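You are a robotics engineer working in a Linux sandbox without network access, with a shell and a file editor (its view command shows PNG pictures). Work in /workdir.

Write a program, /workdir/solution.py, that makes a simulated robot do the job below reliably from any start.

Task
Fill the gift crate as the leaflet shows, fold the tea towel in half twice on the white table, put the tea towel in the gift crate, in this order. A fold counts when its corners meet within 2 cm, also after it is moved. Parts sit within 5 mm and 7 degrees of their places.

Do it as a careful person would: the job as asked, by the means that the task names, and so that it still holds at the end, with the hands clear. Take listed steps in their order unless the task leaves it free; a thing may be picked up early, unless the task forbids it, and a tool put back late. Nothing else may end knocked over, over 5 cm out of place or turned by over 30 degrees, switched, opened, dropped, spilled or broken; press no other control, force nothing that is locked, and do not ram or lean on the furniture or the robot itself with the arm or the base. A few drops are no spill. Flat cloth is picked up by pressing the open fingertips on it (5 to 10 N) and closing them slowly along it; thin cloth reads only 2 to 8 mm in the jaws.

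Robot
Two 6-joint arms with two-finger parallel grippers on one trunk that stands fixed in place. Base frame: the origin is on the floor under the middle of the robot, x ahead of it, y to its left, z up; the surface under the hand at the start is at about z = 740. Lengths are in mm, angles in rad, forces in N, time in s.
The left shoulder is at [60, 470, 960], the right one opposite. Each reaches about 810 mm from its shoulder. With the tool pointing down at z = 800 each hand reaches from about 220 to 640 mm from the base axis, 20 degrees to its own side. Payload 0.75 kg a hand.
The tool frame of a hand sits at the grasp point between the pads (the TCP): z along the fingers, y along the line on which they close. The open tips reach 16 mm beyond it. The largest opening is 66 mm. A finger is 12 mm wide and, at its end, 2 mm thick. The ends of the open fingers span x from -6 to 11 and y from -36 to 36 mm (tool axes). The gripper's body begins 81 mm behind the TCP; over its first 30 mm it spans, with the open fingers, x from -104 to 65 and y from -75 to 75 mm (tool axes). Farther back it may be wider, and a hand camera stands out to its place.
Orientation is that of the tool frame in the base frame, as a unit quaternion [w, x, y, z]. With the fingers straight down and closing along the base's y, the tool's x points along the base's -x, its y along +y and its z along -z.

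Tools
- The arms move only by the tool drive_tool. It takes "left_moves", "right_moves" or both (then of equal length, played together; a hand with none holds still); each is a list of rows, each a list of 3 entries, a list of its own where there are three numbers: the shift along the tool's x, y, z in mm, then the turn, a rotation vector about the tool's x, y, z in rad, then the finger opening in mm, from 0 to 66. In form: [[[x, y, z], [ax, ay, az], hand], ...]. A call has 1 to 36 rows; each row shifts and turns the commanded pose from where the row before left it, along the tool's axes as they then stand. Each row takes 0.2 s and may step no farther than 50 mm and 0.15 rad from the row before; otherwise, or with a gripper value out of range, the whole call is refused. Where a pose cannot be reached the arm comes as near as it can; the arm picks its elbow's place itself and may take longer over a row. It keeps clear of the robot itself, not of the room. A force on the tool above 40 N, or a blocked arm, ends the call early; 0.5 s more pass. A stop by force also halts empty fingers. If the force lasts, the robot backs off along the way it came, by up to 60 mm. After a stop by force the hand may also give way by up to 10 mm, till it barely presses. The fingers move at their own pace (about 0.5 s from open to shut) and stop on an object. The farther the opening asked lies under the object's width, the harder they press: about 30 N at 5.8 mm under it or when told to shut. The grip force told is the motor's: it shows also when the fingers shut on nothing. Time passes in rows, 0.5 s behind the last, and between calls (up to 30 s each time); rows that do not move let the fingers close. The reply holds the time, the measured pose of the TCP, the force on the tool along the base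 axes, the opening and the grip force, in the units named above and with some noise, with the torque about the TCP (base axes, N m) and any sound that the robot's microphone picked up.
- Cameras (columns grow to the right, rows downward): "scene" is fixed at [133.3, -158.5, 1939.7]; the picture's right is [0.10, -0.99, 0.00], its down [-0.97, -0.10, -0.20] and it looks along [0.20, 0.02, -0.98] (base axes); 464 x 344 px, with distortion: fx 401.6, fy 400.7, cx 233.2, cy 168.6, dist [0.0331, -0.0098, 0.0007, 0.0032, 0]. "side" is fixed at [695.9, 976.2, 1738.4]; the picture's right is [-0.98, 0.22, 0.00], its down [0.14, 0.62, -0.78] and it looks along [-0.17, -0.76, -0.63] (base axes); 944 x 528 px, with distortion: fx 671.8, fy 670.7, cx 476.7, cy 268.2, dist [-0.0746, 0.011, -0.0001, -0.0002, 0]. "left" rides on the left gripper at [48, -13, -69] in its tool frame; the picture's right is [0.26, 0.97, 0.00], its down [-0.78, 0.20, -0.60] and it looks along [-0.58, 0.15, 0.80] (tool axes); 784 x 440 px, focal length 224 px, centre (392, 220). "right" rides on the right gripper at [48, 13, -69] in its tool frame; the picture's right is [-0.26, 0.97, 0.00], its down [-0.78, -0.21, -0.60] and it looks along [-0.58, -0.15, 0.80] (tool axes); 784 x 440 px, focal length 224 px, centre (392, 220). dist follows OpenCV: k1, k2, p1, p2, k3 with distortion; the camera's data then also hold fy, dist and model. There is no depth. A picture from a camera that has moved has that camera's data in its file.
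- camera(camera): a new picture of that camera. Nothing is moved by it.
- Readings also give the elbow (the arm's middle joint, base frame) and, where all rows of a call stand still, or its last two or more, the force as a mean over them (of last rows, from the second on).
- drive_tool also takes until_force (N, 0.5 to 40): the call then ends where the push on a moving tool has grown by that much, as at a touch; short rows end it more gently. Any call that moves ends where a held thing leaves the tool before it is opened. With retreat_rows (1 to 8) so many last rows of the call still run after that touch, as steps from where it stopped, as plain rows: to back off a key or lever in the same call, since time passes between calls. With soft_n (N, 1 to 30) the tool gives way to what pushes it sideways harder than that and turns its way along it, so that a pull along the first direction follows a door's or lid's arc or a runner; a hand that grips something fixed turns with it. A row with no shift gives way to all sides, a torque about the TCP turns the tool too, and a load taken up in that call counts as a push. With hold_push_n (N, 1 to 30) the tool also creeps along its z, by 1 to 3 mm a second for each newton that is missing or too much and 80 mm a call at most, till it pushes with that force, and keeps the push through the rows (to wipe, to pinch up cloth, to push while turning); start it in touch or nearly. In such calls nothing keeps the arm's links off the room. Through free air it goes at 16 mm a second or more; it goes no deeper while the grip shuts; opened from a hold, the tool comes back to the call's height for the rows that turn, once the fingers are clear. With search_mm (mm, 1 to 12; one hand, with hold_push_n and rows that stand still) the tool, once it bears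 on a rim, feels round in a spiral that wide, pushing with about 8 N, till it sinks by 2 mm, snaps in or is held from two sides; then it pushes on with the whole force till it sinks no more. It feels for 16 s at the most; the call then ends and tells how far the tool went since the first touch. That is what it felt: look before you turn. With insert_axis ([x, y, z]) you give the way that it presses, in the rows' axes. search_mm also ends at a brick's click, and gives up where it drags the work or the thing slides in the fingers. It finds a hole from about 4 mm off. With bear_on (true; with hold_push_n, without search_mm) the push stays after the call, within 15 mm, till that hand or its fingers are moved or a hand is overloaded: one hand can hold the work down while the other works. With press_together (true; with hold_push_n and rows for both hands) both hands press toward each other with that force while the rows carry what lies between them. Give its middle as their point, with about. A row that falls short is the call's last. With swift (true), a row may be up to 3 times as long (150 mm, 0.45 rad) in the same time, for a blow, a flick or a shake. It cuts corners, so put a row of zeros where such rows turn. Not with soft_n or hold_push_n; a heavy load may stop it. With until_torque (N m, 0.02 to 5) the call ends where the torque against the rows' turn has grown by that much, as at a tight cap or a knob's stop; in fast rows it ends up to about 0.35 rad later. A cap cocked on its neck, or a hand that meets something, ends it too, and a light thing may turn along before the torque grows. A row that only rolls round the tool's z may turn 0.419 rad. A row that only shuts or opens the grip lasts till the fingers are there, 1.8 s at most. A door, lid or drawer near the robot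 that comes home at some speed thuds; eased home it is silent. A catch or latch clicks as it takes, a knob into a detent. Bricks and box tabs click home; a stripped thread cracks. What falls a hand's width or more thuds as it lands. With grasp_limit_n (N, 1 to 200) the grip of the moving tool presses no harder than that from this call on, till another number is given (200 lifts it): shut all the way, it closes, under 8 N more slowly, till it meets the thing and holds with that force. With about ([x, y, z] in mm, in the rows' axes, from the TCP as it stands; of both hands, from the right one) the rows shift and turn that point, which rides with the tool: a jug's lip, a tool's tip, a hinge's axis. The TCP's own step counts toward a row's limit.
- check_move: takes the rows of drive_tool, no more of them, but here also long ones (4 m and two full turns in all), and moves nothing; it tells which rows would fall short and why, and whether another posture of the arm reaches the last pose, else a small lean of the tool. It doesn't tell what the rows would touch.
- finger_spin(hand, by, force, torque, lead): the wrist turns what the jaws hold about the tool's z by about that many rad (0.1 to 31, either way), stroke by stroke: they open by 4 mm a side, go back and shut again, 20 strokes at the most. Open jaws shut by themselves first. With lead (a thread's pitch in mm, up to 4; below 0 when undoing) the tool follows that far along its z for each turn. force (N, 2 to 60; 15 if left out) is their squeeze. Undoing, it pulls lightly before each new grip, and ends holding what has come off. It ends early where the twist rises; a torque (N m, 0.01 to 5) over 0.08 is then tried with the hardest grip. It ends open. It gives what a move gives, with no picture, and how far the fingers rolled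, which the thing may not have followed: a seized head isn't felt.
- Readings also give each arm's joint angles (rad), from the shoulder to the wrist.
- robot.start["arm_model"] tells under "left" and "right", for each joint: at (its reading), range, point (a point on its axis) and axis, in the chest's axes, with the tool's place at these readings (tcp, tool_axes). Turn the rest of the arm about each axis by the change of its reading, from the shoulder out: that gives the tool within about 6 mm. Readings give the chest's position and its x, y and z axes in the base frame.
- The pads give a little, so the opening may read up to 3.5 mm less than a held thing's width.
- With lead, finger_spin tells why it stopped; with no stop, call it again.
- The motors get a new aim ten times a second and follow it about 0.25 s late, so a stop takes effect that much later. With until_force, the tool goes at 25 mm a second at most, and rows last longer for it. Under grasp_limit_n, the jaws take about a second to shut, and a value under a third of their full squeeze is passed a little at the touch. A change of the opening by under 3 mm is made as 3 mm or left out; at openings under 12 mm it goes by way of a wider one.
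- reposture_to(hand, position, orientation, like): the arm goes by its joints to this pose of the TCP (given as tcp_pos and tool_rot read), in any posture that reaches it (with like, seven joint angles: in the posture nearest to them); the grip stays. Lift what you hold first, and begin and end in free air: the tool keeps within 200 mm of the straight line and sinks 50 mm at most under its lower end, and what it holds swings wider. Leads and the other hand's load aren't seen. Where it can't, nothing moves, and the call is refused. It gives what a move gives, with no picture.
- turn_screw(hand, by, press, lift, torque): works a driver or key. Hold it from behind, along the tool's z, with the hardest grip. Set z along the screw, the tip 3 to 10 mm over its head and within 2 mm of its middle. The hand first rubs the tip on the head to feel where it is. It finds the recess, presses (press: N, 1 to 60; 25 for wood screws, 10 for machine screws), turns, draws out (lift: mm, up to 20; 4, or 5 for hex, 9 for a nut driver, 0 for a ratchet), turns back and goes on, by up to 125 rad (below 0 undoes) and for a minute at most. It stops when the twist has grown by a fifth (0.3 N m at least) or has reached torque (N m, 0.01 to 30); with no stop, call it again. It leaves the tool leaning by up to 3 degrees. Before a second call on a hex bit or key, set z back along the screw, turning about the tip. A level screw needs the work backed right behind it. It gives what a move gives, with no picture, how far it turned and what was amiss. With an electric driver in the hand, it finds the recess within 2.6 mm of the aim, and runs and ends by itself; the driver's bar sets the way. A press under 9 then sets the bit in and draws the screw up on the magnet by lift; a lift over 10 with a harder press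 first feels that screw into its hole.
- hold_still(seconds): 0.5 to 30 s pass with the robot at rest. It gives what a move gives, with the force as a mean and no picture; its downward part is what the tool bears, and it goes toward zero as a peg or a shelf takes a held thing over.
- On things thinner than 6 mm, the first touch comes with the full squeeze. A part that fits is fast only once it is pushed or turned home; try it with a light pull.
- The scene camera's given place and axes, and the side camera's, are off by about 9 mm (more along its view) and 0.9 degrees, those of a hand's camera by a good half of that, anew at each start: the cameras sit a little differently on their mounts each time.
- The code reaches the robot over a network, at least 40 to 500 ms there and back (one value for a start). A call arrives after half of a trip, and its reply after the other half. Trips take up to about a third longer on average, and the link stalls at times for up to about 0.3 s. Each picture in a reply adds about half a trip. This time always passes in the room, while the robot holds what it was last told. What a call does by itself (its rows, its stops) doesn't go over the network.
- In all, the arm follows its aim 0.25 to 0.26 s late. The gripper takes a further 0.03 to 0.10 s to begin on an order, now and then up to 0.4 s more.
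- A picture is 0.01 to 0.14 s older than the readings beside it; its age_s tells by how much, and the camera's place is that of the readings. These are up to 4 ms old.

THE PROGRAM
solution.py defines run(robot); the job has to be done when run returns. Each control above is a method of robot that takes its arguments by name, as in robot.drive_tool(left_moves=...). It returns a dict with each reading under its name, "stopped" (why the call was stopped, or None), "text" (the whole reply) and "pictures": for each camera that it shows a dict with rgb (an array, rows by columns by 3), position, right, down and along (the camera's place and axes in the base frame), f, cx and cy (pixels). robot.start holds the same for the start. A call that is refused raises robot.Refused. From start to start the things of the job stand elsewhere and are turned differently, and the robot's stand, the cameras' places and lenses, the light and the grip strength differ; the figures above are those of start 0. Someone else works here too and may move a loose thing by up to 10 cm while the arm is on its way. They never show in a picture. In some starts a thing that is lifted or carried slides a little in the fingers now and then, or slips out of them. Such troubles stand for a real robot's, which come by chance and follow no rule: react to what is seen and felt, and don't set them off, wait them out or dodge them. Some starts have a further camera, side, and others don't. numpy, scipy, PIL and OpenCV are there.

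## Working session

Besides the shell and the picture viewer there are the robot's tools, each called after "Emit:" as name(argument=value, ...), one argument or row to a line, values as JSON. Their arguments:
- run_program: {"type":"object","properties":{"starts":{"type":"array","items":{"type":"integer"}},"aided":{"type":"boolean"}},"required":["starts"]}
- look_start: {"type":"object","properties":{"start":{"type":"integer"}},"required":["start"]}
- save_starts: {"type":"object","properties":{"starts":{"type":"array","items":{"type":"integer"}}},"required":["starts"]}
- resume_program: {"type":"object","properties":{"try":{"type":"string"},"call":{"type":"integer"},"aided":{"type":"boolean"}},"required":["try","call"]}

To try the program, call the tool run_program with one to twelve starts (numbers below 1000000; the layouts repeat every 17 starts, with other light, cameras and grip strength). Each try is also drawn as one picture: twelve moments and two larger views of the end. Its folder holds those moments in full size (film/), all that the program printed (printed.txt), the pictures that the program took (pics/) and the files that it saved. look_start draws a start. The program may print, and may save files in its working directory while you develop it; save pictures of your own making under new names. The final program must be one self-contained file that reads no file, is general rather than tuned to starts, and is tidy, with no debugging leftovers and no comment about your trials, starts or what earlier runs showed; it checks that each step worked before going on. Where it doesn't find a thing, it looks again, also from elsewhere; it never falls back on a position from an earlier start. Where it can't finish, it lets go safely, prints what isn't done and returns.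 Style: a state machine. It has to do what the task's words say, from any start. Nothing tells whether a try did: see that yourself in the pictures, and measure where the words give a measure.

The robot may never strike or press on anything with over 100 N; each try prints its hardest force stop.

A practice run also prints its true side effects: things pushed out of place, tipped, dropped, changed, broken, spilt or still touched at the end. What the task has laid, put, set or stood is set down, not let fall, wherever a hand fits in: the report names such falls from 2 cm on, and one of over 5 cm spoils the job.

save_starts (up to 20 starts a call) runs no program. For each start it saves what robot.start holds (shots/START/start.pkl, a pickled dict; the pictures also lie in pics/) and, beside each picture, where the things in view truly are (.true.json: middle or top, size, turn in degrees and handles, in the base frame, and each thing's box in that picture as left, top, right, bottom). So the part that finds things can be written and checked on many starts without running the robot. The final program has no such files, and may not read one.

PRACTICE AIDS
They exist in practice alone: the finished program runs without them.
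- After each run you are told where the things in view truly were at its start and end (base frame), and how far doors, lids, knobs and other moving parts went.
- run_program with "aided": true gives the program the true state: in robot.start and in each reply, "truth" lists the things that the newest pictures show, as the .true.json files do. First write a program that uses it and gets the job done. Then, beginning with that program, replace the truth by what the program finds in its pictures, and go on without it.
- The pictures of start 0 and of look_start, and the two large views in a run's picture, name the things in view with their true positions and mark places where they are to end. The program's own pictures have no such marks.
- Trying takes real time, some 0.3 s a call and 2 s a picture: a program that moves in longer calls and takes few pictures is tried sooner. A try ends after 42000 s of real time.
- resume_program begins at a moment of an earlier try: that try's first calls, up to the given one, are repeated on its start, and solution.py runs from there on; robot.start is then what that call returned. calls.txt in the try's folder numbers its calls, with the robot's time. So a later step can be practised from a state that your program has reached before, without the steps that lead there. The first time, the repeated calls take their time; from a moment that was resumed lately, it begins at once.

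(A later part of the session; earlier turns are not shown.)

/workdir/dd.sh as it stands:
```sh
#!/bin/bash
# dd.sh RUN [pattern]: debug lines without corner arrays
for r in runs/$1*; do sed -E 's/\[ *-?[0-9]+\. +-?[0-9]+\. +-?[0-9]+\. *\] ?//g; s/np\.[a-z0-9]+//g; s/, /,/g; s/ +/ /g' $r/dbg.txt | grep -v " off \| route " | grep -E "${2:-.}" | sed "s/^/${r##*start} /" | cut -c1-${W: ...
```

Emit:
run_program(
  starts=[187,189,191,193,194,196,197,199,200,201,202,220],
  aided=true,
)

```text
start 187: the program ran to its end; ended at 830 s after 550 calls; force stops 0; side effects: none; picture: runs/060_start187/film.png
truly, at the start (base frame, mm): gift crate middle [435.0, -477.0, 760.0], turned 89.0 degrees; crate divider middle [405.0, 265.0, 767.0], turned -156.0 degrees; rhubarb sauce jar middle [480.0, -222.0, 768.0], turned 139.0 degrees; chia jam jar middle [489.0, -75.0, 768.0], turned 174.0 degrees; maple syrup jar middle [676.0, -356.0, 768.0], turned -68.0 degrees; chutney jar middle [568.0, -186.0, 768.0], turned 53.0 degrees; jam spoon middle [516.0, 164.0, 804.0], turned -68.0 degrees; syrup dipper middle [537.0, 112.0, 800.0], turned -68.0 degrees; tea towel middle [377.0, 31.0, 761.0], its own corners [[489.0, 39.0, 741.0], [388.0, 41.0, 741.0], [265.0, -34.0, 741.0], [336.0, 56.0, 791.0]], 18% lying open; white table top [530.0, -100.0, 740.0], turned 90.0 degrees; gift crate top [465.0, -477.0, 746.0], turned -91.0 degrees; slotted block middle [405.0, 265.0, 749.0], turned -66.0 degrees
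truly, at the end (base frame, mm): gift crate middle [439.0, -481.0, 760.0], turned 90.0 degrees; crate divider middle [372.0, -481.0, 767.0], turned 90.0 degrees; rhubarb sauce jar middle [341.0, -548.0, 774.0], turned 109.0 degrees; chia jam jar middle [339.0, -491.0, 774.0], turned 1.0 degrees; maple syrup jar middle [340.0, -439.0, 774.0], turned 110.0 degrees; chutney jar middle [341.0, -384.0, 774.0], turned -22.0 degrees; jam spoon middle [353.0, -588.0, 798.0], turned 89.0 degrees; syrup dipper middle [323.0, -588.0, 795.0], turned -123.0 degrees; tea towel middle [485.0, -475.0, 753.0], its own corners [[527.0, -361.0, 760.0], [525.0, -359.0, 747.0], [531.0, -368.0, 749.0], [531.0, -366.0, 756.0]], 23% lying open; white table top [530.0, -100.0, 740.0], turned 90.0 degrees; gift crate top [470.0, -481.0, 746.0], turned -90.0 degrees
truly, parts that move: door lever turns from 0 (shut) to 40 (open) degrees: -0 at the start, -0 to -0 on the way, -0 at the end; light switch rocker turns from -7 (shut) to 7 (open) degrees: 7 at the start, 7 to 7 on the way, 7 at the end
began 03:27:59
The crate is filled, and the folded towel lies in it.
ended 04:10:32 real 2553 cpu 41 sim 829.5

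start 189: the program ran to its end; ended at 595 s after 466 calls; force stops 0; side effects: tea towel is still touched; picture: runs/060_start189/film.png
truly, at the start (base frame, mm): gift crate middle [435.0, -332.0, 760.0], turned -92.0 degrees; crate divider middle [410.0, 299.0, 767.0], turned 166.0 degrees; rhubarb sauce jar middle [612.0, -161.0, 768.0], turned -90.0 degrees; chia jam jar middle [381.0, -137.0, 768.0], turned 86.0 degrees; maple syrup jar middle [727.0, -328.0, 768.0], turned -139.0 degrees; chutney jar middle [628.0, -305.0, 768.0], turned 34.0 degrees; jam spoon middle [595.0, 250.0, 804.0], turned -78.0 degrees; syrup dipper middle [607.0, 195.0, 800.0], turned -78.0 degrees; tea towel middle [454.0, 45.0, 759.0], its own corners [[575.0, 42.0, 741.0], [488.0, 91.0, 741.0], [310.0, -2.0, 742.0], [419.0, 27.0, 758.0]], 20% lying open; white table top [580.0, -50.0, 740.0], turned 90.0 degrees; gift crate top [405.0, -331.0, 746.0], turned 88.0 degrees; slotted block middle [410.0, 299.0, 749.0], turned -104.0 degrees; spoon holder middle [601.0, 223.0, 760.0], turned -78.0 degrees; gift crate leaflet middle [770.0, 111.0, 873.0], turned -90.0 degrees
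truly, at the end (base frame, mm): gift crate middle [435.0, -333.0, 760.0], turned -92.0 degrees; crate divider middle [504.0, -335.0, 767.0], turned 88.0 degrees; rhubarb sauce jar middle [535.0, -267.0, 774.0], turned -121.0 degrees; chia jam jar middle [534.0, -322.0, 774.0], turned 116.0 degrees; maple syrup jar middle [532.0, -376.0, 774.0], turned -96.0 degrees; chutney jar middle [531.0, -434.0, 774.0], turned -28.0 degrees; jam spoon middle [525.0, -228.0, 798.0], turned -92.0 degrees; syrup dipper middle [552.0, -228.0, 795.0], turned 75.0 degrees; tea towel middle [451.0, 61.0, 747.0], its own corners [[500.0, 144.0, 777.0], [499.0, 161.0, 741.0], [495.0, 173.0, 742.0], [497.0, 164.0, 774.0]], 25% lying open; white table top [580.0, -50.0, 740.0], turned 90.0 degrees; gift crate top [405.0, -332.0, 746.0], turned 88.0 degrees; spoon holder middle [600.0, 223.0, 760.0], turned -77.0 degrees; slotted block middle [410.0, 299.0, 749.0], turned -104.0 degrees; gift crate leaflet middle [770.0, 111.0, 873.0], turned -90.0 degrees
truly, parts that move: light switch rocker turns from -7 (shut) to 7 (open) degrees: 7 at the start, 7 to 7 on the way, 7 at the end
began 03:27:30
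Refused('row 1 steps farther than a row can; nothing moved')
ended 03:59:13 real 1903 cpu 33 sim 594.5

start 191: the program ran to its end; ended at 838 s after 531 calls; force stops 0; side effects: none; picture: runs/060_start191/film.png
truly, at the start (base frame, mm): gift crate middle [423.0, -270.0, 760.0], turned 93.0 degrees; crate divider middle [379.0, 354.0, 767.0], turned -173.0 degrees; rhubarb sauce jar middle [657.0, -268.0, 768.0], turned 170.0 degrees; chia jam jar middle [476.0, 32.0, 768.0], turned 152.0 degrees; maple syrup jar middle [675.0, -358.0, 768.0], turned -171.0 degrees; chutney jar middle [425.0, -54.0, 768.0], turned -148.0 degrees; jam spoon middle [593.0, 372.0, 804.0], turned -85.0 degrees; syrup dipper middle [598.0, 316.0, 800.0], turned -85.0 degrees; tea towel middle [384.0, 94.0, 760.0], its own corners [[495.0, 97.0, 741.0], [427.0, 143.0, 741.0], [238.0, 52.0, 741.0], [362.0, 95.0, 777.0]], 20% lying open; white table top [530.0, 0.0, 740.0], turned 90.0 degrees; gift crate top [453.0, -268.0, 746.0], turned -87.0 degrees; slotted block middle [379.0, 354.0, 749.0], turned -83.0 degrees; gift crate leaflet middle [722.0, 34.0, 873.0], turned -96.0 degrees; spoon holder middle [595.0, 344.0, 760.0], turned -85.0 degrees
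truly, at the end (base frame, mm): gift crate middle [427.0, -263.0, 760.0], turned 92.0 degrees; crate divider middle [359.0, -266.0, 767.0], turned 92.0 degrees; rhubarb sauce jar middle [333.0, -338.0, 774.0], turned -21.0 degrees; chia jam jar middle [328.0, -281.0, 774.0], turned 96.0 degrees; maple syrup jar middle [327.0, -226.0, 774.0], turned 145.0 degrees; chutney jar middle [326.0, -165.0, 774.0], turned -58.0 degrees; syrup dipper middle [266.0, -419.0, 788.0], turned 144.0 degrees; tea towel middle [459.0, -270.0, 751.0], its own corners [[513.0, -161.0, 761.0], [516.0, -164.0, 748.0], [524.0, -171.0, 749.0], [513.0, -160.0, 749.0]], 26% lying open; white table top [530.0, 0.0, 740.0], turned 90.0 degrees; gift crate top [457.0, -262.0, 746.0], turned -88.0 degrees; slotted block middle [379.0, 354.0, 749.0], turned -83.0 degrees
truly, parts that move: door lever turns from 0 (shut) to 40 (open) degrees: -0 at the start, -0 to -0 on the way, -0 at the end
began 03:27:58
The crate is filled, and the folded towel lies in it.
ended 04:07:09 real 2351 cpu 37 sim 838.1

start 193: the program ran to its end; ended at 791 s after 602 calls; force stops 0; side effects: none; picture: runs/060_start193/film.png
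truly, at the start (base frame, mm): gift crate middle [618.0, -385.0, 760.0], turned -56.0 degrees; crate divider middle [406.0, 348.0, 767.0], turned 161.0 degrees; rhubarb sauce jar middle [390.0, -142.0, 768.0], turned -9.0 degrees; chia jam jar middle [606.0, 75.0, 768.0], turned -43.0 degrees; maple syrup jar middle [626.0, -142.0, 768.0], turned -131.0 degrees; chutney jar middle [513.0, -124.0, 768.0], turned 68.0 degrees; jam spoon middle [646.0, 442.0, 804.0], turned -105.0 degrees; syrup dipper middle [632.0, 388.0, 800.0], turned -105.0 degrees; tea towel middle [456.0, 157.0, 759.0], its own corners [[571.0, 124.0, 741.0], [517.0, 190.0, 741.0], [313.0, 144.0, 741.0], [440.0, 207.0, 782.0]], 19% lying open; white table top [580.0, 50.0, 740.0], turned 90.0 degrees; gift crate top [592.0, -402.0, 746.0], turned 124.0 degrees; slotted block middle [406.0, 348.0, 749.0], turned -109.0 degrees
truly, at the end (base frame, mm): gift crate middle [618.0, -385.0, 760.0], turned -56.0 degrees; crate divider middle [674.0, -345.0, 767.0], turned 124.0 degrees; rhubarb sauce jar middle [661.0, -274.0, 774.0], turned 39.0 degrees; chia jam jar middle [688.0, -318.0, 774.0], turned -51.0 degrees; maple syrup jar middle [720.0, -361.0, 774.0], turned 142.0 degrees; chutney jar middle [754.0, -407.0, 774.0], turned 72.0 degrees; jam spoon middle [631.0, -247.0, 798.0], turned -53.0 degrees; syrup dipper middle [653.0, -232.0, 795.0], turned -172.0 degrees; tea towel middle [609.0, -398.0, 753.0], its own corners [[602.0, -281.0, 751.0], [588.0, -271.0, 756.0], [625.0, -283.0, 748.0], [592.0, -291.0, 752.0]], 27% lying open; white table top [580.0, 50.0, 740.0], turned 90.0 degrees; gift crate top [593.0, -402.0, 746.0], turned 124.0 degrees; slotted block middle [406.0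, 349.0, 749.0], turned -109.0 degrees
truly, parts that move: door lever turns from 0 (shut) to 40 (open) degrees: -0 at the start, -0 to -0 on the way, -0 at the end; light switch rocker turns from -7 (shut) to 7 (open) degrees: 7 at the start, 7 to 7 on the way, 7 at the end
began 03:27:57
The crate is filled, and the folded towel lies in it.
ended 04:04:51 real 2214 cpu 32 sim 791.0

start 194: the program ran to its end; ended at 735 s after 532 calls; force stops 0; side effects: none; picture: runs/060_start194/film.png
truly, at the start (base frame, mm): gift crate middle [444.0, -220.0, 760.0], turned -6.0 degrees; crate divider middle [461.0, 216.0, 767.0], turned -171.0 degrees; rhubarb sauce jar middle [719.0, -279.0, 768.0], turned 163.0 degrees; chia jam jar middle [432.0, -439.0, 768.0], turned 117.0 degrees; maple syrup jar middle [667.0, -420.0, 768.0], turned 120.0 degrees; chutney jar middle [631.0, -338.0, 768.0], turned -93.0 degrees; jam spoon middle [619.0, 352.0, 804.0], turned -76.0 degrees; syrup dipper middle [633.0, 298.0, 800.0], turned -76.0 degrees; tea towel middle [434.0, 32.0, 760.0], its own corners [[557.0, 34.0, 741.0], [475.0, 75.0, 741.0], [309.0, -28.0, 741.0], [418.0, 63.0, 786.0]], 19% lying open; white table top [580.0, -50.0, 740.0], turned 90.0 degrees; gift crate top [440.0, -250.0, 746.0], turned 174.0 degrees; slotted block middle [461.0, 216.0, 749.0], turned -81.0 degrees
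truly, at the end (base frame, mm): gift crate middle [447.0, -225.0, 760.0], turned -8.0 degrees; crate divider middle [457.0, -157.0, 767.0], turned -8.0 degrees; rhubarb sauce jar middle [394.0, -119.0, 774.0], turned -131.0 degrees; chia jam jar middle [447.0, -128.0, 774.0], turned 64.0 degrees; maple syrup jar middle [503.0, -135.0, 774.0], turned 165.0 degrees; chutney jar middle [557.0, -138.0, 774.0], turned -69.0 degrees; jam spoon middle [352.0, -127.0, 798.0], turned 173.0 degrees; syrup dipper middle [357.0, -93.0, 795.0], turned 146.0 degrees; tea towel middle [452.0, -246.0, 753.0], its own corners [[384.0, -156.0, 767.0], [412.0, -155.0, 774.0], [390.0, -152.0, 760.0], [384.0, -151.0, 767.0]], 24% lying open; white table top [580.0, -50.0, 740.0], turned 90.0 degrees; gift crate top [443.0, -255.0, 746.0], turned 172.0 degrees
truly, parts that move: door lever turns from 0 (shut) to 40 (open) degrees: -0 at the start, -0 to -0 on the way, -0 at the end
began 03:27:58
The crate is filled, and the folded towel lies in it.
ended 04:06:17 real 2299 cpu 34 sim 734.5

start 196: the program ran to its end; ended at 830 s after 554 calls; force stops 0; side effects: none; picture: runs/060_start196/film.png
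truly, at the start (base frame, mm): gift crate middle [429.0, -356.0, 760.0], turned 98.0 degrees; crate divider middle [433.0, 318.0, 767.0], turned 156.0 degrees; rhubarb sauce jar middle [498.0, -66.0, 768.0], turned 117.0 degrees; chia jam jar middle [475.0, 9.0, 768.0], turned 92.0 degrees; maple syrup jar middle [684.0, -236.0, 768.0], turned -93.0 degrees; chutney jar middle [348.0, -92.0, 768.0], turned 125.0 degrees; jam spoon middle [580.0, 388.0, 804.0], turned -90.0 degrees; syrup dipper middle [580.0, 332.0, 800.0], turned -90.0 degrees; tea towel middle [370.0, 48.0, 760.0], its own corners [[502.0, 65.0, 741.0], [396.0, 92.0, 741.0], [247.0, -15.0, 741.0], [314.0, 88.0, 755.0]], 20% lying open; white table top [530.0, 0.0, 740.0], turned 90.0 degrees; gift crate top [459.0, -352.0, 746.0], turned -82.0 degrees; slotted block middle [433.0, 318.0, 749.0], turned -114.0 degrees; gift crate leaflet middle [724.0, 133.0, 873.0], turned -92.0 degrees
truly, at the end (base frame, mm): gift crate middle [426.0, -355.0, 760.0], turned 99.0 degrees; crate divider middle [359.0, -366.0, 767.0], turned -81.0 degrees; rhubarb sauce jar middle [340.0, -435.0, 774.0], turned -82.0 degrees; chia jam jar middle [328.0, -382.0, 774.0], turned -80.0 degrees; maple syrup jar middle [323.0, -326.0, 774.0], turned -128.0 degrees; chutney jar middle [315.0, -275.0, 774.0], turned 29.0 degrees; jam spoon middle [357.0, -475.0, 798.0], turned 98.0 degrees; syrup dipper middle [330.0, -478.0, 795.0], turned -142.0 degrees; tea towel middle [461.0, -354.0, 754.0], its own corners [[513.0, -253.0, 754.0], [507.0, -251.0, 747.0], [509.0, -241.0, 751.0], [519.0, -263.0, 752.0]], 24% lying open; white table top [530.0, 0.0, 740.0], turned 90.0 degrees; gift crate top [456.0, -350.0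, 746.0], turned -81.0 degrees
truly, parts that move: light switch rocker turns from -7 (shut) to 7 (open) degrees: 7 at the start, 7 to 7 on the way, 7 at the end; door lever turns from 0 (shut) to 40 (open) degrees: -0 at the start, -0 to -0 on the way, -0 at the end
began 03:27:59
The crate is filled, and the folded towel lies in it.
ended 04:07:19 real 2360 cpu 42 sim 829.8

start 197: the program ran to its end; ended at 770 s after 503 calls; force stops 1, the hardest at 40 N; side effects: none; picture: runs/060_start197/film.png
truly, at the start (base frame, mm): gift crate middle [416.0, -375.0, 760.0], turned 85.0 degrees; crate divider middle [442.0, 295.0, 767.0], turned -146.0 degrees; rhubarb sauce jar middle [467.0, -155.0, 768.0], turned -81.0 degrees; chia jam jar middle [671.0, -229.0, 768.0], turned 155.0 degrees; maple syrup jar middle [675.0, -331.0, 768.0], turned 62.0 degrees; chutney jar middle [493.0, -22.0, 768.0], turned -121.0 degrees; jam spoon middle [612.0, 395.0, 804.0], turned -112.0 degrees; syrup dipper middle [591.0, 343.0, 800.0], turned -112.0 degrees; tea towel middle [434.0, 98.0, 760.0], its own corners [[554.0, 112.0, 741.0], [461.0, 144.0, 741.0], [309.0, 22.0, 741.0], [399.0, 148.0, 776.0]], 20% lying open; white table top [530.0, 0.0, 740.0], turned 90.0 degrees; gift crate top [446.0, -378.0, 746.0], turned -95.0 degrees; slotted block middle [442.0, 295.0, 749.0], turned -56.0 degrees; gift crate leaflet middle [731.0, 70.0, 873.0], turned -86.0 degrees
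truly, at the end (base frame, mm): gift crate middle [420.0, -369.0, 760.0], turned 85.0 degrees; crate divider middle [352.0, -362.0, 767.0], turned -95.0 degrees; rhubarb sauce jar middle [316.0, -428.0, 774.0], turned -147.0 degrees; chia jam jar middle [319.0, -372.0, 774.0], turned 119.0 degrees; maple syrup jar middle [324.0, -318.0, 774.0], turned 11.0 degrees; chutney jar middle [331.0, -265.0, 774.0], turned 157.0 degrees; jam spoon middle [325.0, -469.0, 798.0], turned -95.0 degrees; syrup dipper middle [294.0, -465.0, 795.0], turned -23.0 degrees; tea towel middle [460.0, -381.0, 752.0], its own corners [[536.0, -288.0, 751.0], [527.0, -281.0, 747.0], [528.0, -285.0, 749.0], [527.0, -284.0, 751.0]], 25% lying open; white table top [530.0, 0.0, 740.0], turned 90.0 degrees; gift crate top [451.0, -372.0, 746.0], turned -95.0 degrees
truly, parts that move: door lever turns from 0 (shut) to 40 (open) degrees: -0 at the start, -0 to -0 on the way, -0 at the end
began 03:27:31
The crate is filled, and the folded towel lies in it.
ended 04:06:31 real 2340 cpu 36 sim 769.4

start 199: the program ran to its end; ended at 785 s after 476 calls; force stops 0; side effects: tea towel is still touched; picture: runs/060_start199/film.png
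truly, at the start (base frame, mm): gift crate middle [420.0, -261.0, 760.0], turned 86.0 degrees; crate divider middle [370.0, 301.0, 767.0], turned 155.0 degrees; rhubarb sauce jar middle [669.0, -303.0, 768.0], turned -103.0 degrees; chia jam jar middle [493.0, -14.0, 768.0], turned 96.0 degrees; maple syrup jar middle [608.0, -375.0, 768.0], turned -175.0 degrees; chutney jar middle [667.0, -202.0, 768.0], turned -43.0 degrees; jam spoon middle [547.0, 313.0, 804.0], turned -110.0 degrees; syrup dipper middle [528.0, 260.0, 800.0], turned -110.0 degrees; tea towel middle [434.0, 88.0, 760.0], its own corners [[555.0, 75.0, 741.0], [473.0, 128.0, 741.0], [287.0, 64.0, 741.0], [419.0, 140.0, 773.0]], 19% lying open; white table top [530.0, 0.0, 740.0], turned 90.0 degrees; gift crate top [450.0, -263.0, 746.0], turned -94.0 degrees; slotted block middle [370.0, 301.0, 749.0], turned -115.0 degrees; spoon holder middle [538.0, 286.0, 760.0], turned -110.0 degrees; gift crate leaflet middle [707.0, 86.0, 873.0], turned -92.0 degrees
truly, at the end (base frame, mm): gift crate middle [422.0, -379.0, 760.0], turned 85.0 degrees; crate divider middle [353.0, -373.0, 767.0], turned -95.0 degrees; rhubarb sauce jar middle [319.0, -438.0, 774.0], turned 56.0 degrees; chia jam jar middle [323.0, -382.0, 774.0], turned 14.0 degrees; maple syrup jar middle [325.0, -326.0, 774.0], turned -46.0 degrees; chutney jar middle [332.0, -271.0, 774.0], turned -96.0 degrees; jam spoon middle [328.0, -479.0, 798.0], turned -95.0 degrees; syrup dipper middle [295.0, -477.0, 795.0], turned -21.0 degrees; tea towel middle [436.0, 46.0, 748.0], its own corners [[498.0, 129.0, 770.0], [507.0, 133.0, 741.0], [514.0, 143.0, 742.0], [474.0, 149.0, 790.0]], 25% lying open; white table top [530.0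, 0.0, 740.0], turned 90.0 degrees; gift crate top [452.0, -381.0, 746.0], turned -95.0 degrees; spoon holder middle [537.0, 286.0, 760.0], turned -110.0 degrees; slotted block middle [370.0, 301.0, 749.0], turned -115.0 degrees; gift crate leaflet middle [707.0, 86.0, 873.0], turned -92.0 degrees
truly, parts that move: door lever turns from 0 (shut) to 40 (open) degrees: -0 at the start, -0 to -0 on the way, -0 at the end
began 03:27:31
Refused('row 1 steps farther than a row can; nothing moved')
ended 04:05:27 real 2275 cpu 36 sim 775.0

start 200: the program ran to its end; ended at 1064 s after 662 calls; force stops 0; side effects: tea towel is still touched; picture: runs/060_start200/film.png
truly, at the start (base frame, mm): gift crate middle [393.0, -294.0, 760.0], turned -89.0 degrees; crate divider middle [424.0, 367.0, 767.0], turned -159.0 degrees; rhubarb sauce jar middle [538.0, -62.0, 768.0], turned 179.0 degrees; chia jam jar middle [479.0, 17.0, 768.0], turned 3.0 degrees; maple syrup jar middle [713.0, -369.0, 768.0], turned 68.0 degrees; chutney jar middle [739.0, -212.0, 768.0], turned 16.0 degrees; jam spoon middle [600.0, 311.0, 804.0], turned -106.0 degrees; syrup dipper middle [585.0, 257.0, 800.0], turned -106.0 degrees; tea towel middle [423.0, 82.0, 760.0], its own corners [[538.0, 86.0, 741.0], [462.0, 132.0, 741.0], [279.0, 41.0, 741.0], [401.0, 100.0, 778.0]], 19% lying open; white table top [530.0, 0.0, 740.0], turned 90.0 degrees; gift crate top [363.0, -295.0, 746.0], turned 91.0 degrees
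truly, at the end (base frame, mm): gift crate middle [394.0, -293.0, 760.0], turned -89.0 degrees; crate divider middle [462.0, -293.0, 767.0], turned -89.0 degrees; rhubarb sauce jar middle [490.0, -225.0, 774.0], turned 134.0 degrees; chia jam jar middle [493.0, -278.0, 774.0], turned 1.0 degrees; maple syrup jar middle [804.0, -391.0, 768.0], turned 69.0 degrees; chutney jar middle [495.0, -389.0, 774.0], turned 121.0 degrees; jam spoon middle [478.0, -183.0, 798.0], turned -89.0 degrees; syrup dipper middle [506.0, -183.0, 795.0], turned 30.0 degrees; tea towel middle [435.0, 78.0, 746.0], its own corners [[490.0, 164.0, 777.0], [495.0, 181.0, 741.0], [492.0, 182.0, 742.0], [493.0, 171.0, 762.0]], 25% lying open; white table top [530.0, 0.0, 740.0], turned 90.0 degrees; gift crate top [364.0, -293.0, 746.0], turned 91.0 degrees; spoon holder middle [594.0, 285.0, 760.0], turned -105.0 degrees; slotted block middle [424.0, 367.0, 749.0], turned -69.0 degrees; gift crate leaflet middle [739.0, 75.0, 873.0], turned -90.0 degrees
truly, parts that move: door lever turns from 0 (shut) to 40 (open) degrees: -0 at the start, -0 to -0 on the way, -0 at the end; light switch rocker turns from -7 (shut) to 7 (open) degrees: 7 at the start, 7 to 7 on the way, 7 at the end
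began 03:27:31
Refused('row 1 steps farther than a row can; nothing moved')
ended 04:09:00 real 2489 cpu 55 sim 1062.9

start 201: the program ran to its end; ended at 814 s after 529 calls; force stops 0; side effects: none; picture: runs/060_start201/film.png
truly, at the start (base frame, mm): gift crate middle [438.0, -345.0, 760.0], turned -91.0 degrees; crate divider middle [473.0, 301.0, 767.0], turned -146.0 degrees; rhubarb sauce jar middle [656.0, -224.0, 768.0], turned -133.0 degrees; chia jam jar middle [421.0, -142.0, 768.0], turned -42.0 degrees; maple syrup jar middle [650.0, -388.0, 768.0], turned 104.0 degrees; chutney jar middle [541.0, -85.0, 768.0], turned -63.0 degrees; jam spoon middle [626.0, 259.0, 804.0], turned -87.0 degrees; syrup dipper middle [629.0, 203.0, 800.0], turned -87.0 degrees; tea towel middle [447.0, 62.0, 762.0], its own corners [[550.0, 89.0, 741.0], [457.0, 101.0, 741.0], [351.0, -19.0, 741.0], [388.0, 101.0, 753.0]], 18% lying open; white table top [580.0, -50.0, 740.0], turned 90.0 degrees; gift crate top [408.0, -344.0, 746.0], turned 89.0 degrees; slotted block middle [473.0, 301.0, 749.0], turned -56.0 degrees
truly, at the end (base frame, mm): gift crate middle [438.0, -344.0, 760.0], turned -91.0 degrees; crate divider middle [506.0, -344.0, 767.0], turned 89.0 degrees; rhubarb sauce jar middle [539.0, -277.0, 774.0], turned 168.0 degrees; chia jam jar middle [538.0, -331.0, 774.0], turned -14.0 degrees; maple syrup jar middle [537.0, -389.0, 774.0], turned 57.0 degrees; chutney jar middle [535.0, -441.0, 774.0], turned -66.0 degrees; jam spoon middle [527.0, -240.0, 798.0], turned -91.0 degrees; syrup dipper middle [554.0, -238.0, 795.0], turned 160.0 degrees; tea towel middle [418.0, -342.0, 751.0], its own corners [[475.0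, -238.0, 763.0], [473.0, -236.0, 747.0], [476.0, -237.0, 753.0], [477.0, -237.0, 755.0]], 25% lying open; white table top [580.0, -50.0, 740.0], turned 90.0 degrees; gift crate top [408.0, -343.0, 746.0], turned 89.0 degrees
truly, parts that move: door lever turns from 0 (shut) to 40 (open) degrees: -0 at the start, -0 to -0 on the way, -0 at the end; light switch rocker turns from -7 (shut) to 7 (open) degrees: 7 at the start, 7 to 7 on the way, 7 at the end
began 03:27:30
The crate is filled, and the folded towel lies in it.
ended 04:09:42 real 2532 cpu 36 sim 814.2

start 202: the program ran to its end; ended at 1108 s after 643 calls; force stops 0; side effects: none; picture: runs/060_start202/film.png
truly, at the start (base frame, mm): gift crate middle [460.0, -175.0, 760.0], turned 10.0 degrees; crate divider middle [419.0, 278.0, 767.0], turned -169.0 degrees; rhubarb sauce jar middle [474.0, -396.0, 768.0], turned 84.0 degrees; chia jam jar middle [583.0, 73.0, 768.0], turned 22.0 degrees; maple syrup jar middle [675.0, -241.0, 768.0], turned 95.0 degrees; chutney jar middle [740.0, -330.0, 768.0], turned 178.0 degrees; jam spoon middle [625.0, 389.0, 804.0], turned -74.0 degrees; syrup dipper middle [640.0, 335.0, 800.0], turned -74.0 degrees; tea towel middle [382.0, 110.0, 760.0], its own corners [[491.0, 130.0, 741.0], [413.0, 170.0, 741.0], [249.0, 55.0, 743.0], [339.0, 148.0, 767.0]], 20% lying open; white table top [530.0, 0.0, 740.0], turned 90.0 degrees; gift crate top [465.0, -205.0, 746.0], turned -170.0 degrees; slotted block middle [419.0, 278.0, 749.0], turned -79.0 degrees; gift crate leaflet middle [739.0, 68.0, 873.0], turned -92.0 degrees
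truly, at the end (base frame, mm): gift crate middle [467.0, -174.0, 760.0], turned 11.0 degrees; crate divider middle [454.0, -107.0, 767.0], turned 11.0 degrees; rhubarb sauce jar middle [383.0, -86.0, 774.0], turned 166.0 degrees; chia jam jar middle [436.0, -79.0, 774.0], turned 94.0 degrees; maple syrup jar middle [489.0, -69.0, 774.0], turned 76.0 degrees; chutney jar middle [540.0, -58.0, 774.0], turned -153.0 degrees; jam spoon middle [346.0, -111.0, 798.0], turned -170.0 degrees; syrup dipper middle [341.0, -82.0, 795.0], turned 166.0 degrees; tea towel middle [487.0, -213.0, 759.0], its own corners [[453.0, -115.0, 751.0], [400.0, -124.0, 751.0], [406.0, -120.0, 752.0], [450.0, -117.0, 754.0]], 21% lying open; white table top [530.0, 0.0, 740.0], turned 90.0 degrees; gift crate top [473.0, -203.0, 746.0], turned -169.0 degrees
truly, parts that move: door lever turns from 0 (shut) to 40 (open) degrees: -0 at the start, -0 to -0 on the way, -0 at the end
began 03:27:30
The crate is filled, and the folded towel lies in it.
ended 04:25:28 real 3478 cpu 41 sim 1107.7

start 220: the program ran to its end; ended at 853 s after 597 calls; force stops 0; side effects: none; picture: runs/060_start220/film.png
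truly, at the start (base frame, mm): gift crate middle [399.0, -280.0, 760.0], turned -91.0 degrees; crate divider middle [413.0, 238.0, 767.0], turned 169.0 degrees; rhubarb sauce jar middle [678.0, -324.0, 768.0], turned -147.0 degrees; chia jam jar middle [488.0, -91.0, 768.0], turned -76.0 degrees; maple syrup jar middle [634.0, -453.0, 768.0], turned 78.0 degrees; chutney jar middle [558.0, 30.0, 768.0], turned -152.0 degrees; jam spoon middle [597.0, 303.0, 804.0], turned -107.0 degrees; syrup dipper middle [580.0, 249.0, 800.0], turned -107.0 degrees; tea towel middle [389.0, 57.0, 763.0], its own corners [[494.0, 74.0, 741.0], [394.0, 99.0, 741.0], [276.0, -8.0, 741.0], [339.0, 91.0, 774.0]], 17% lying open; white table top [530.0, -50.0, 740.0], turned 90.0 degrees; gift crate top [368.0, -280.0, 746.0], turned 89.0 degrees; slotted block middle [413.0, 238.0, 749.0], turned -101.0 degrees
truly, at the end (base frame, mm): gift crate middle [399.0, -278.0, 760.0], turned -92.0 degrees; crate divider middle [466.0, -282.0, 767.0], turned 88.0 degrees; rhubarb sauce jar middle [499.0, -214.0, 774.0], turned -177.0 degrees; chia jam jar middle [500.0, -268.0, 774.0], turned -77.0 degrees; maple syrup jar middle [497.0, -324.0, 774.0], turned 122.0 degrees; chutney jar middle [493.0, -382.0, 774.0], turned -78.0 degrees; jam spoon middle [488.0, -173.0, 798.0], turned -87.0 degrees; syrup dipper middle [519.0, -175.0, 795.0], turned 26.0 degrees; tea towel middle [371.0, -265.0, 751.0], its own corners [[433.0, -162.0, 755.0], [427.0, -161.0, 749.0], [429.0, -163.0, 750.0], [442.0, -164.0, 758.0]], 26% lying open; white table top [530.0, -50.0, 740.0], turned 90.0 degrees; gift crate top [368.0, -277.0, 746.0], turned 88.0 degrees
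truly, parts that move: door lever turns from 0 (shut) to 40 (open) degrees: -0 at the start, -0 to -0 on the way, -0 at the end; light switch rocker turns from -7 (shut) to 7 (open) degrees: 7 at the start, 7 to 7 on the way, 7 at the end
began 03:27:58
The crate is filled, and the folded towel lies in it.
ended 04:13:28 real 2730 cpu 37 sim 852.4
```

```bash
cd /workdir; W=175 ./dd.sh 060 'TROUBLE|GIVE|FOLDED|LIFTED|  clamp|LEFT OFF|STOWED|Refused' | sed 's/\[[0-9.]*,[0-9.]*\] //' | cut -c1-190
```

```text
187 [429 639s] FOLDED [214. 302.] left (-1,-2,2) right (8,-4,2)
187 [466 702s] LIFTED 0.0 (291,3,1) (289,5,2) (59,-27,81) (66,-19,82) left (-2,2,1) right (-7,-8,-1)
187 [506 767s] LEFT OFF (-4,51,1) (-6,52,3) (-5,54,8) (-8,60,16) L2 (-2,1,2) L3 (-1,3,7) L4 (-4,9,15) max 17
187 [508 770s] FOLDED [149. 223.] L2 (-2,1,2) L3 (-1,3,7) L4 (-4,9,15) max 17
187 [515 781s] == TAKE_FOLDED
187 [542 820s] STOWED L2 (6,-9,2) L3 (6,-7,9) L4 (2,-2,13) max 13
189 [375 475s] FOLDED [212. 303.] left (-11,-1,3) right (-7,0,4)
189 [411 537s] LIFTED 0.0 (291,4,3) (290,16,5) (57,-13,78) (66,-10,57) left (-1,12,2) right (-9,-3,21)
189 [448 581s] TROUBLE SECOND_FOLD it is out of reach
189 [453 587s] TROUBLE RESCUE_TOWEL row 1 steps farther than a row can; nothing moved
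189 [458 591s] TROUBLE RESCUE_TOWEL row 1 steps farther than a row can; nothing moved
189 [461 591s] GIVE UP in step RESCUE_TOWEL row 1 steps farther than a row can; nothing moved
189 Refused: row 1 steps farther than a row can; nothing moved
189 Refused: row 1 steps farther than a row can; nothing moved
191 [400 613s] FOLDED [209. 303.] left (4,7,0) right (-4,6,3)
191 [438 683s] LIFTED 0.0 (292,3,2) (298,-2,2) (70,-18,91) (60,-12,59) left (7,-5,0) right (10,-6,32)
191 [474 745s] LEFT OFF (-1,-1,2) (6,-5,3) (-6,10,1) (2,3,16) L2 (7,-3,1) L3 (-6,11,-1) L4 (2,4,14) max 19
191 [476 748s] FOLDED [145. 219.] L2 (7,-3,1) L3 (-6,11,-1) L4 (2,4,14) max 19
191 [483 759s] == TAKE_FOLDED
191 [511 800s] STOWED L2 (9,-6,1) L3 (-2,4,1) L4 (-2,4,13) max 19
193 [156 184s] TROUBLE PICK stopped in row 4 (right hand): the held thing left the tool; the commanded pose is now the measured one
193 [474 597s] FOLDED [214. 302.] left (21,4,-5) right (-6,5,0)
193 [522 675s] LIFTED 0.0 (293,0,8) (300,-32,3) (69,-4,94) (60,-16,74) left (13,-30,-5) right (7,14,20)
193 [557 729s] LEFT OFF (10,4,4) (17,-28,4) (-12,6,3) (6,-2,6) L2 (15,-30,0) L3 (-21,-4,-1) L4 (-2,-7,2) max 44
193 [559 733s] FOLDED [150. 218.] L2 (15,-30,0) L3 (-21,-4,-1) L4 (-2,-7,2) max 44
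193 [566 745s] == TAKE_FOLDED
193 [594 782s] STOWED L2 (37,-12,-8) L3 (4,-20,-4) L4 (14,-10,-5) max 39
194 [390 516s] FOLDED [208. 307.] left (-7,-1,1) right (-7,-1,2)
194 [426 575s] LIFTED 0.0 (293,-4,1) (292,3,2) (59,-19,78) (67,-16,62) left (-1,7,1) right (-8,-4,16)
194 [466 630s] LEFT OFF (5,38,1) (2,47,2) (5,48,4) (3,27,22) L2 (-5,8,1) L3 (-3,9,3) L4 (1,-11,21) max 28
194 [468 633s] FOLDED [142. 209.] L2 (-5,8,1) L3 (-3,9,3) L4 (1,-11,21) max 28
194 [475 645s] == TAKE_FOLDED
194 [502 681s] STOWED L2 (-23,2,-14) L3 (-29,3,-8) L4 (-29,-2,-7) max 30
196 [226 303s] TROUBLE PICK it is not where it was
196 [433 624s] FOLDED [199. 305.] left (11,-3,2) right (13,-1,2)
196 [475 700s] LIFTED 0.0 (291,3,1) (284,-4,3) (64,-31,93) (61,-16,70) left (-7,-7,2) right (2,-15,23)
196 [510 758s] LEFT OFF (1,-1,2) (-5,-9,3) (0,-8,9) (0,1,11) L2 (-6,-8,1) L3 (-1,-7,7) L4 (-1,2,9) max 13
196 [512 762s] FOLDED [155. 205.] L2 (-6,-8,1) L3 (-1,-7,7) L4 (-1,2,9) max 13
196 [519 776s] == TAKE_FOLDED
196 [546 818s] STOWED L2 (2,10,4) L3 (12,-12,5) L4 (6,-2,7) max 24
197 [388 578s] FOLDED [212. 304.] left (-4,-5,1) right (0,1,2)
197 [424 641s] LIFTED 0.0 (292,1,1) (288,2,2) (57,-9,67) (60,-3,60) left (-4,1,1) right (-3,-6,7)
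197 [459 701s] LEFT OFF (-2,33,2) (-6,36,3) (-8,34,5) (6,27,9) L2 (-5,2,1) L3 (-7,0,3) L4 (8,-5,7) max 16
197 [461 706s] FOLDED [147. 209.] L2 (-5,2,1) L3 (-7,0,3) L4 (8,-5,7) max 16
197 [468 719s] == TAKE_FOLDED
197 [495 757s] STOWED L2 (1,-4,2) L3 (0,-3,4) L4 (9,-7,4) max 12
199 [397 653s] FOLDED [205. 303.] left (-10,4,2) right (-15,13,-1)
199 [435 726s] LIFTED 0.0 (298,-12,1) (302,-1,3) (67,-5,87) (67,-21,77) left (4,10,2) right (0,16,10)
199 [464 775s] TROUBLE SECOND_FOLD the hands cannot get there
199 [467 775s] TROUBLE RESCUE_TOWEL row 1 steps farther than a row can; nothing moved
199 [470 775s] TROUBLE RESCUE_TOWEL row 1 steps farther than a row can; nothing moved
199 [473 775s] GIVE UP in step RESCUE_TOWEL row 1 steps farther than a row can; nothing moved
199 Refused: row 1 steps farther than a row can; nothing moved
199 Refused: row 1 steps farther than a row can; nothing moved
200 [125 191s] TROUBLE PICK it is not where it was
200 [141 212s] TROUBLE PICK no hand can take it
200 [157 234s] TROUBLE PICK no hand can take it
200 [173 257s] TROUBLE PICK no hand can take it
200 [189 279s] TROUBLE PICK no hand can take it
200 [242 359s] TROUBLE PICK no hand can take it
200 [295 438s] TROUBLE PICK no hand can take it
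200 [348 518s] TROUBLE PICK no hand can take it
200 [351 518s] GIVE UP in step PICK no hand can take it
200 [575 912s] FOLDED [214. 305.] left (-2,-3,1) right (6,-2,2)
200 [612 986s] LIFTED 0.0 (287,6,1) (284,8,2) (65,-8,73) (71,-10,68) left (-3,2,1) right (-6,2,5)
200 [644 1042s] TROUBLE SECOND_FOLD it is out of reach
200 [649 1050s] TROUBLE RESCUE_TOWEL row 1 steps farther than a row can; nothing moved
200 [654 1056s] TROUBLE RESCUE_TOWEL row 1 steps farther than a row can; nothing moved
200 [657 1056s] GIVE UP in step RESCUE_TOWEL row 1 steps farther than a row can; nothing moved
200 Refused: row 1 steps farther than a row can; nothing moved
200 Refused: row 1 steps farther than a row can; nothing moved
201 [76 113s] TROUBLE PICK it is not where it was
201 [408 606s] FOLDED [211. 301.] left (-2,2,2) right (1,1,4)
201 [445 675s] LIFTED 0.0 (289,2,1) (290,3,5) (65,-17,84) (73,-19,77) left (1,1,4) right (-8,2,7)
201 [485 741s] LEFT OFF (-5,33,1) (-3,34,5) (-1,28,10) (9,18,15) L2 (2,2,4) L3 (5,-4,9) L4 (16,-13,14) max 24
201 [487 745s] FOLDED [149. 212.] L2 (2,2,4) L3 (5,-4,9) L4 (16,-13,14) max 24
201 [494 759s] == TAKE_FOLDED
201 [521 804s] STOWED L2 (3,-1,6) L3 (4,-1,8) L4 (2,-2,16) max 16
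202 [102 157s] TROUBLE PICK it is not where it was
202 [383 616s] TROUBLE TAKE_EDGE it has left the fingers
202 [503 842s] FOLDED [210. 303.] left (23,1,2) right (-3,4,1)
202 [540 912s] LIFTED 0.0 (297,-1,1) (297,-23,3) (68,-18,86) (56,-33,74) left (1,-22,2) right (11,16,12)
202 [584 989s] LEFT OFF (6,40,1) (11,33,5) (-30,58,8) (-20,58,10) L2 (6,-6,4) L3 (-38,15,7) L4 (-28,16,9) max 48
202 [586 993s] FOLDED [153. 235.] L2 (6,-6,4) L3 (-38,15,7) L4 (-28,16,9) max 48
202 [593 1008s] == TAKE_FOLDED
202 [621 1056s] STOWED L2 (-3,-3,4) L3 (-47,-8,7) L4 (-54,-9,7) max 55
220 [440 603s] FOLDED [213. 303.] left (0,1,2) right (-1,-2,2)
220 [477 666s] LIFTED 0.0 (297,-2,3) (298,-2,5) (67,-8,92) (76,-12,80) left (1,0,2) right (-9,4,12)
220 [506 708s] LIFTED 0.0 (282,4,3) (281,6,4) (65,-23,81) (77,-32,75) left (-1,2,1) right (-11,10,6)
220 [541 764s] LEFT OFF (-3,2,3) (-4,4,4) (3,3,10) (1,-2,12) L2 (-1,2,1) L3 (6,1,7) L4 (4,-4,9) max 11
220 [543 768s] FOLDED [156. 218.] L2 (-1,2,1) L3 (6,1,7) L4 (4,-4,9) max 11
220 [550 781s] == TAKE_FOLDED
220 [577 817s] STOWED L2 (2,-1,1) L3 (15,-2,9) L4 (6,-1,6) max 17
```

```bash
cd /workdir && for s in 189 199 200; do grep -A40 "== SECOND_FOLD" runs/060_start$s/dbg.txt | grep -E "wedged|STOP|RAISED|HOVER|SET|corner|F2 dist|TROUBLE" | cut -c1-170 | head -16; grep "^.*site" runs/060_start$s/dbg.txt; done
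```

```text
[429 561s]   wedged [ 14. -26.  45.] 0.42 1.09
[429 561s]   wedged [-13. -26. 112.] 0.3 1.12
[431 565s] RAISED [2.2, 3.8] (204, 26, 3) (201, 39, 5) (-25, -8, 144) (-29, -10, 119) left (-3, 13, 2) right (4, 2, 25)
[432 565s]   corner None True [501. 157.] -129 5 true [ 3. -3.  3.]
[432 565s]   corner None True [527. -34.] 151 3 true [-23. 188.   3.]
[432 565s] F2 dist [224, 222]
[432 565s]   wedged [-144.  -28.  108.] 0.3 1.09
[432 565s]   wedged [-81. -28.  62.] 0.42 0.95
[432 565s]   wedged [-45. -28.  28.] 0.65 0.94
[434 573s]   corner left False [500. 164.] -128 2 true [2. 3. 4.]
[435 573s]   corner right True [537. -36.] 142 5 true [-47. 169.  55.]
[436 573s] HOVER [2.2, 3.8] (5, -6, 3) (5, 7, 4) (-13, -6, 50) (-12, -25, 55) L2 (-2, 13, 1) L3 (-18, -3, 47) L4 (-14, -21, 52) max 62
[436 573s]   wedged [-29. -28.  12.] 0.72 1.09
[439 576s]   corner left True [499. 166.] -125 3 true [2. 1. 3.]
[440 576s]   corner right True [537. -36.] 141 6 true [-31. 175.  32.]
[441 576s] SET [-2.48  8.69  0.  ] [2.2, 4.2] (5, -5, 2) (4, 7, 3) (1, -5, 30) (4, -21, 31) L2 (-3, 12, 1) L3 (-4, -1, 28) L4 (2, -16, 29) max 39
[282 319s] site [302.  20. 740.] 219.74 -198.65
[452 756s]   wedged [  8. -25.  45.] 0.42 1.07
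[452 756s]   wedged [ -9. -25. 112.] 0.3 1.07
[454 761s] RAISED [2.4, 3.1] (219, 15, 1) (221, 26, 3) (-11, 24, 126) (-21, -7, 134) left (3, 10, 2) right (12, 31, -8)
[455 761s]   corner None True [497. 128.] -137 8 true [0. 0. 1.]
[455 761s]   corner None True [496. -63.] 140 5 true [  1. 191.   1.]
[455 761s] F2 dist [232, 217]
[455 761s]   wedged [-138.  -27.  108.] 0.3 0.9
[455 761s]   wedged [-75. -27.  62.] 0.3 0.88
[455 761s]   wedged [-39. -27.  28.] 0.54 0.92
[457 770s]   corner left True [501. 140.] -132 2 true [-1. -2.  3.]
[458 770s]   corner right True [509. -61.] 136 3 true [-32. 178.  43.]
[459 770s] HOVER [2.4, 3.1] (2, -2, 1) (6, 8, 3) (-40, 13, 56) (-17, -13, 43) L2 (4, 10, 2) L3 (-42, 15, 55) L4 (-19, -11, 42) max 70
[459 770s]   wedged [-23. -27.  12.] 0.74 1.04
[462 775s]   corner left True [515. 145.] -137 1 true [-1. -2.  2.]
[463 775s]   corner right True [520. -55.] 155 2 true [-22. 183.  29.]
[464 775s] SET [13.62  5.54  0.  ] [2.4, 3.1] (8, -8, 1) (16, 1, 2) (-24, 8, 49) (-1, -14, 29) L2 (7, 9, 1) L3 (-33, 15, 48) L4 (-9, -6, 28) max 62
[293 440s] site [254.   0. 740.] 264.08 -117.97
[630 1018s]   wedged [ 18. -27.  45.] 0.42 1.07
[630 1018s]   wedged [  3. -27. 112.] 0.3 1.03
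[632 1023s] RAISED [2.4, 4.4] (220, 20, 1) (217, 22, 2) (-18, -12, 136) (-17, -2, 120) left (-3, 2, 1) right (-1, -10, 16)
[633 1023s]   corner None True [495. 175.] -132 5 true [-0.  5.  1.]
[633 1023s]   corner None True [512. -24.] 138 6 true [-17. 204.   1.]
[633 1023s] F2 dist [222, 222]
[633 1023s]   wedged [-148.  -29.  108.] 0.3 0.96
[633 1023s]   wedged [-85. -29.  62.] 0.3 0.89
[633 1023s]   wedged [-49. -29.  28.] 0.54 0.86
[635 1032s]   corner left True [496. 180.] -129 2 true [-1. -0.  1.]
[636 1032s]   corner right True [514. -23.] 143 2 true [-37. 187.  39.]
[637 1032s] HOVER [2.4, 4.4] (3, 3, 1) (0, 5, 2) (-15, -12, 39) (-28, -15, 56) L2 (-3, 2, 1) L3 (-17, -16, 38) L4 (-29, -20, 55) max 65
[637 1032s]   wedged [-33. -29.  12.] 0.65 0.88
[640 1037s]   corner left True [496. 181.] -130 2 true [-1. -1.  1.]
[641 1037s]   corner right True [513. -24.] 142 2 true [-23. 190.  38.]
[642 1037s] SET [0.47 0.29 0.  ] [2.4, 4.6] (2, -2, 1) (-1, 0, 2) (-1, -11, 22) (-4, -16, 38) L2 (-3, 2, 1) L3 (-2, -9, 21) L4 (-5, -14, 37) max 39
[478 717s] site [254.  60. 740.] 257.85 -160.61
```

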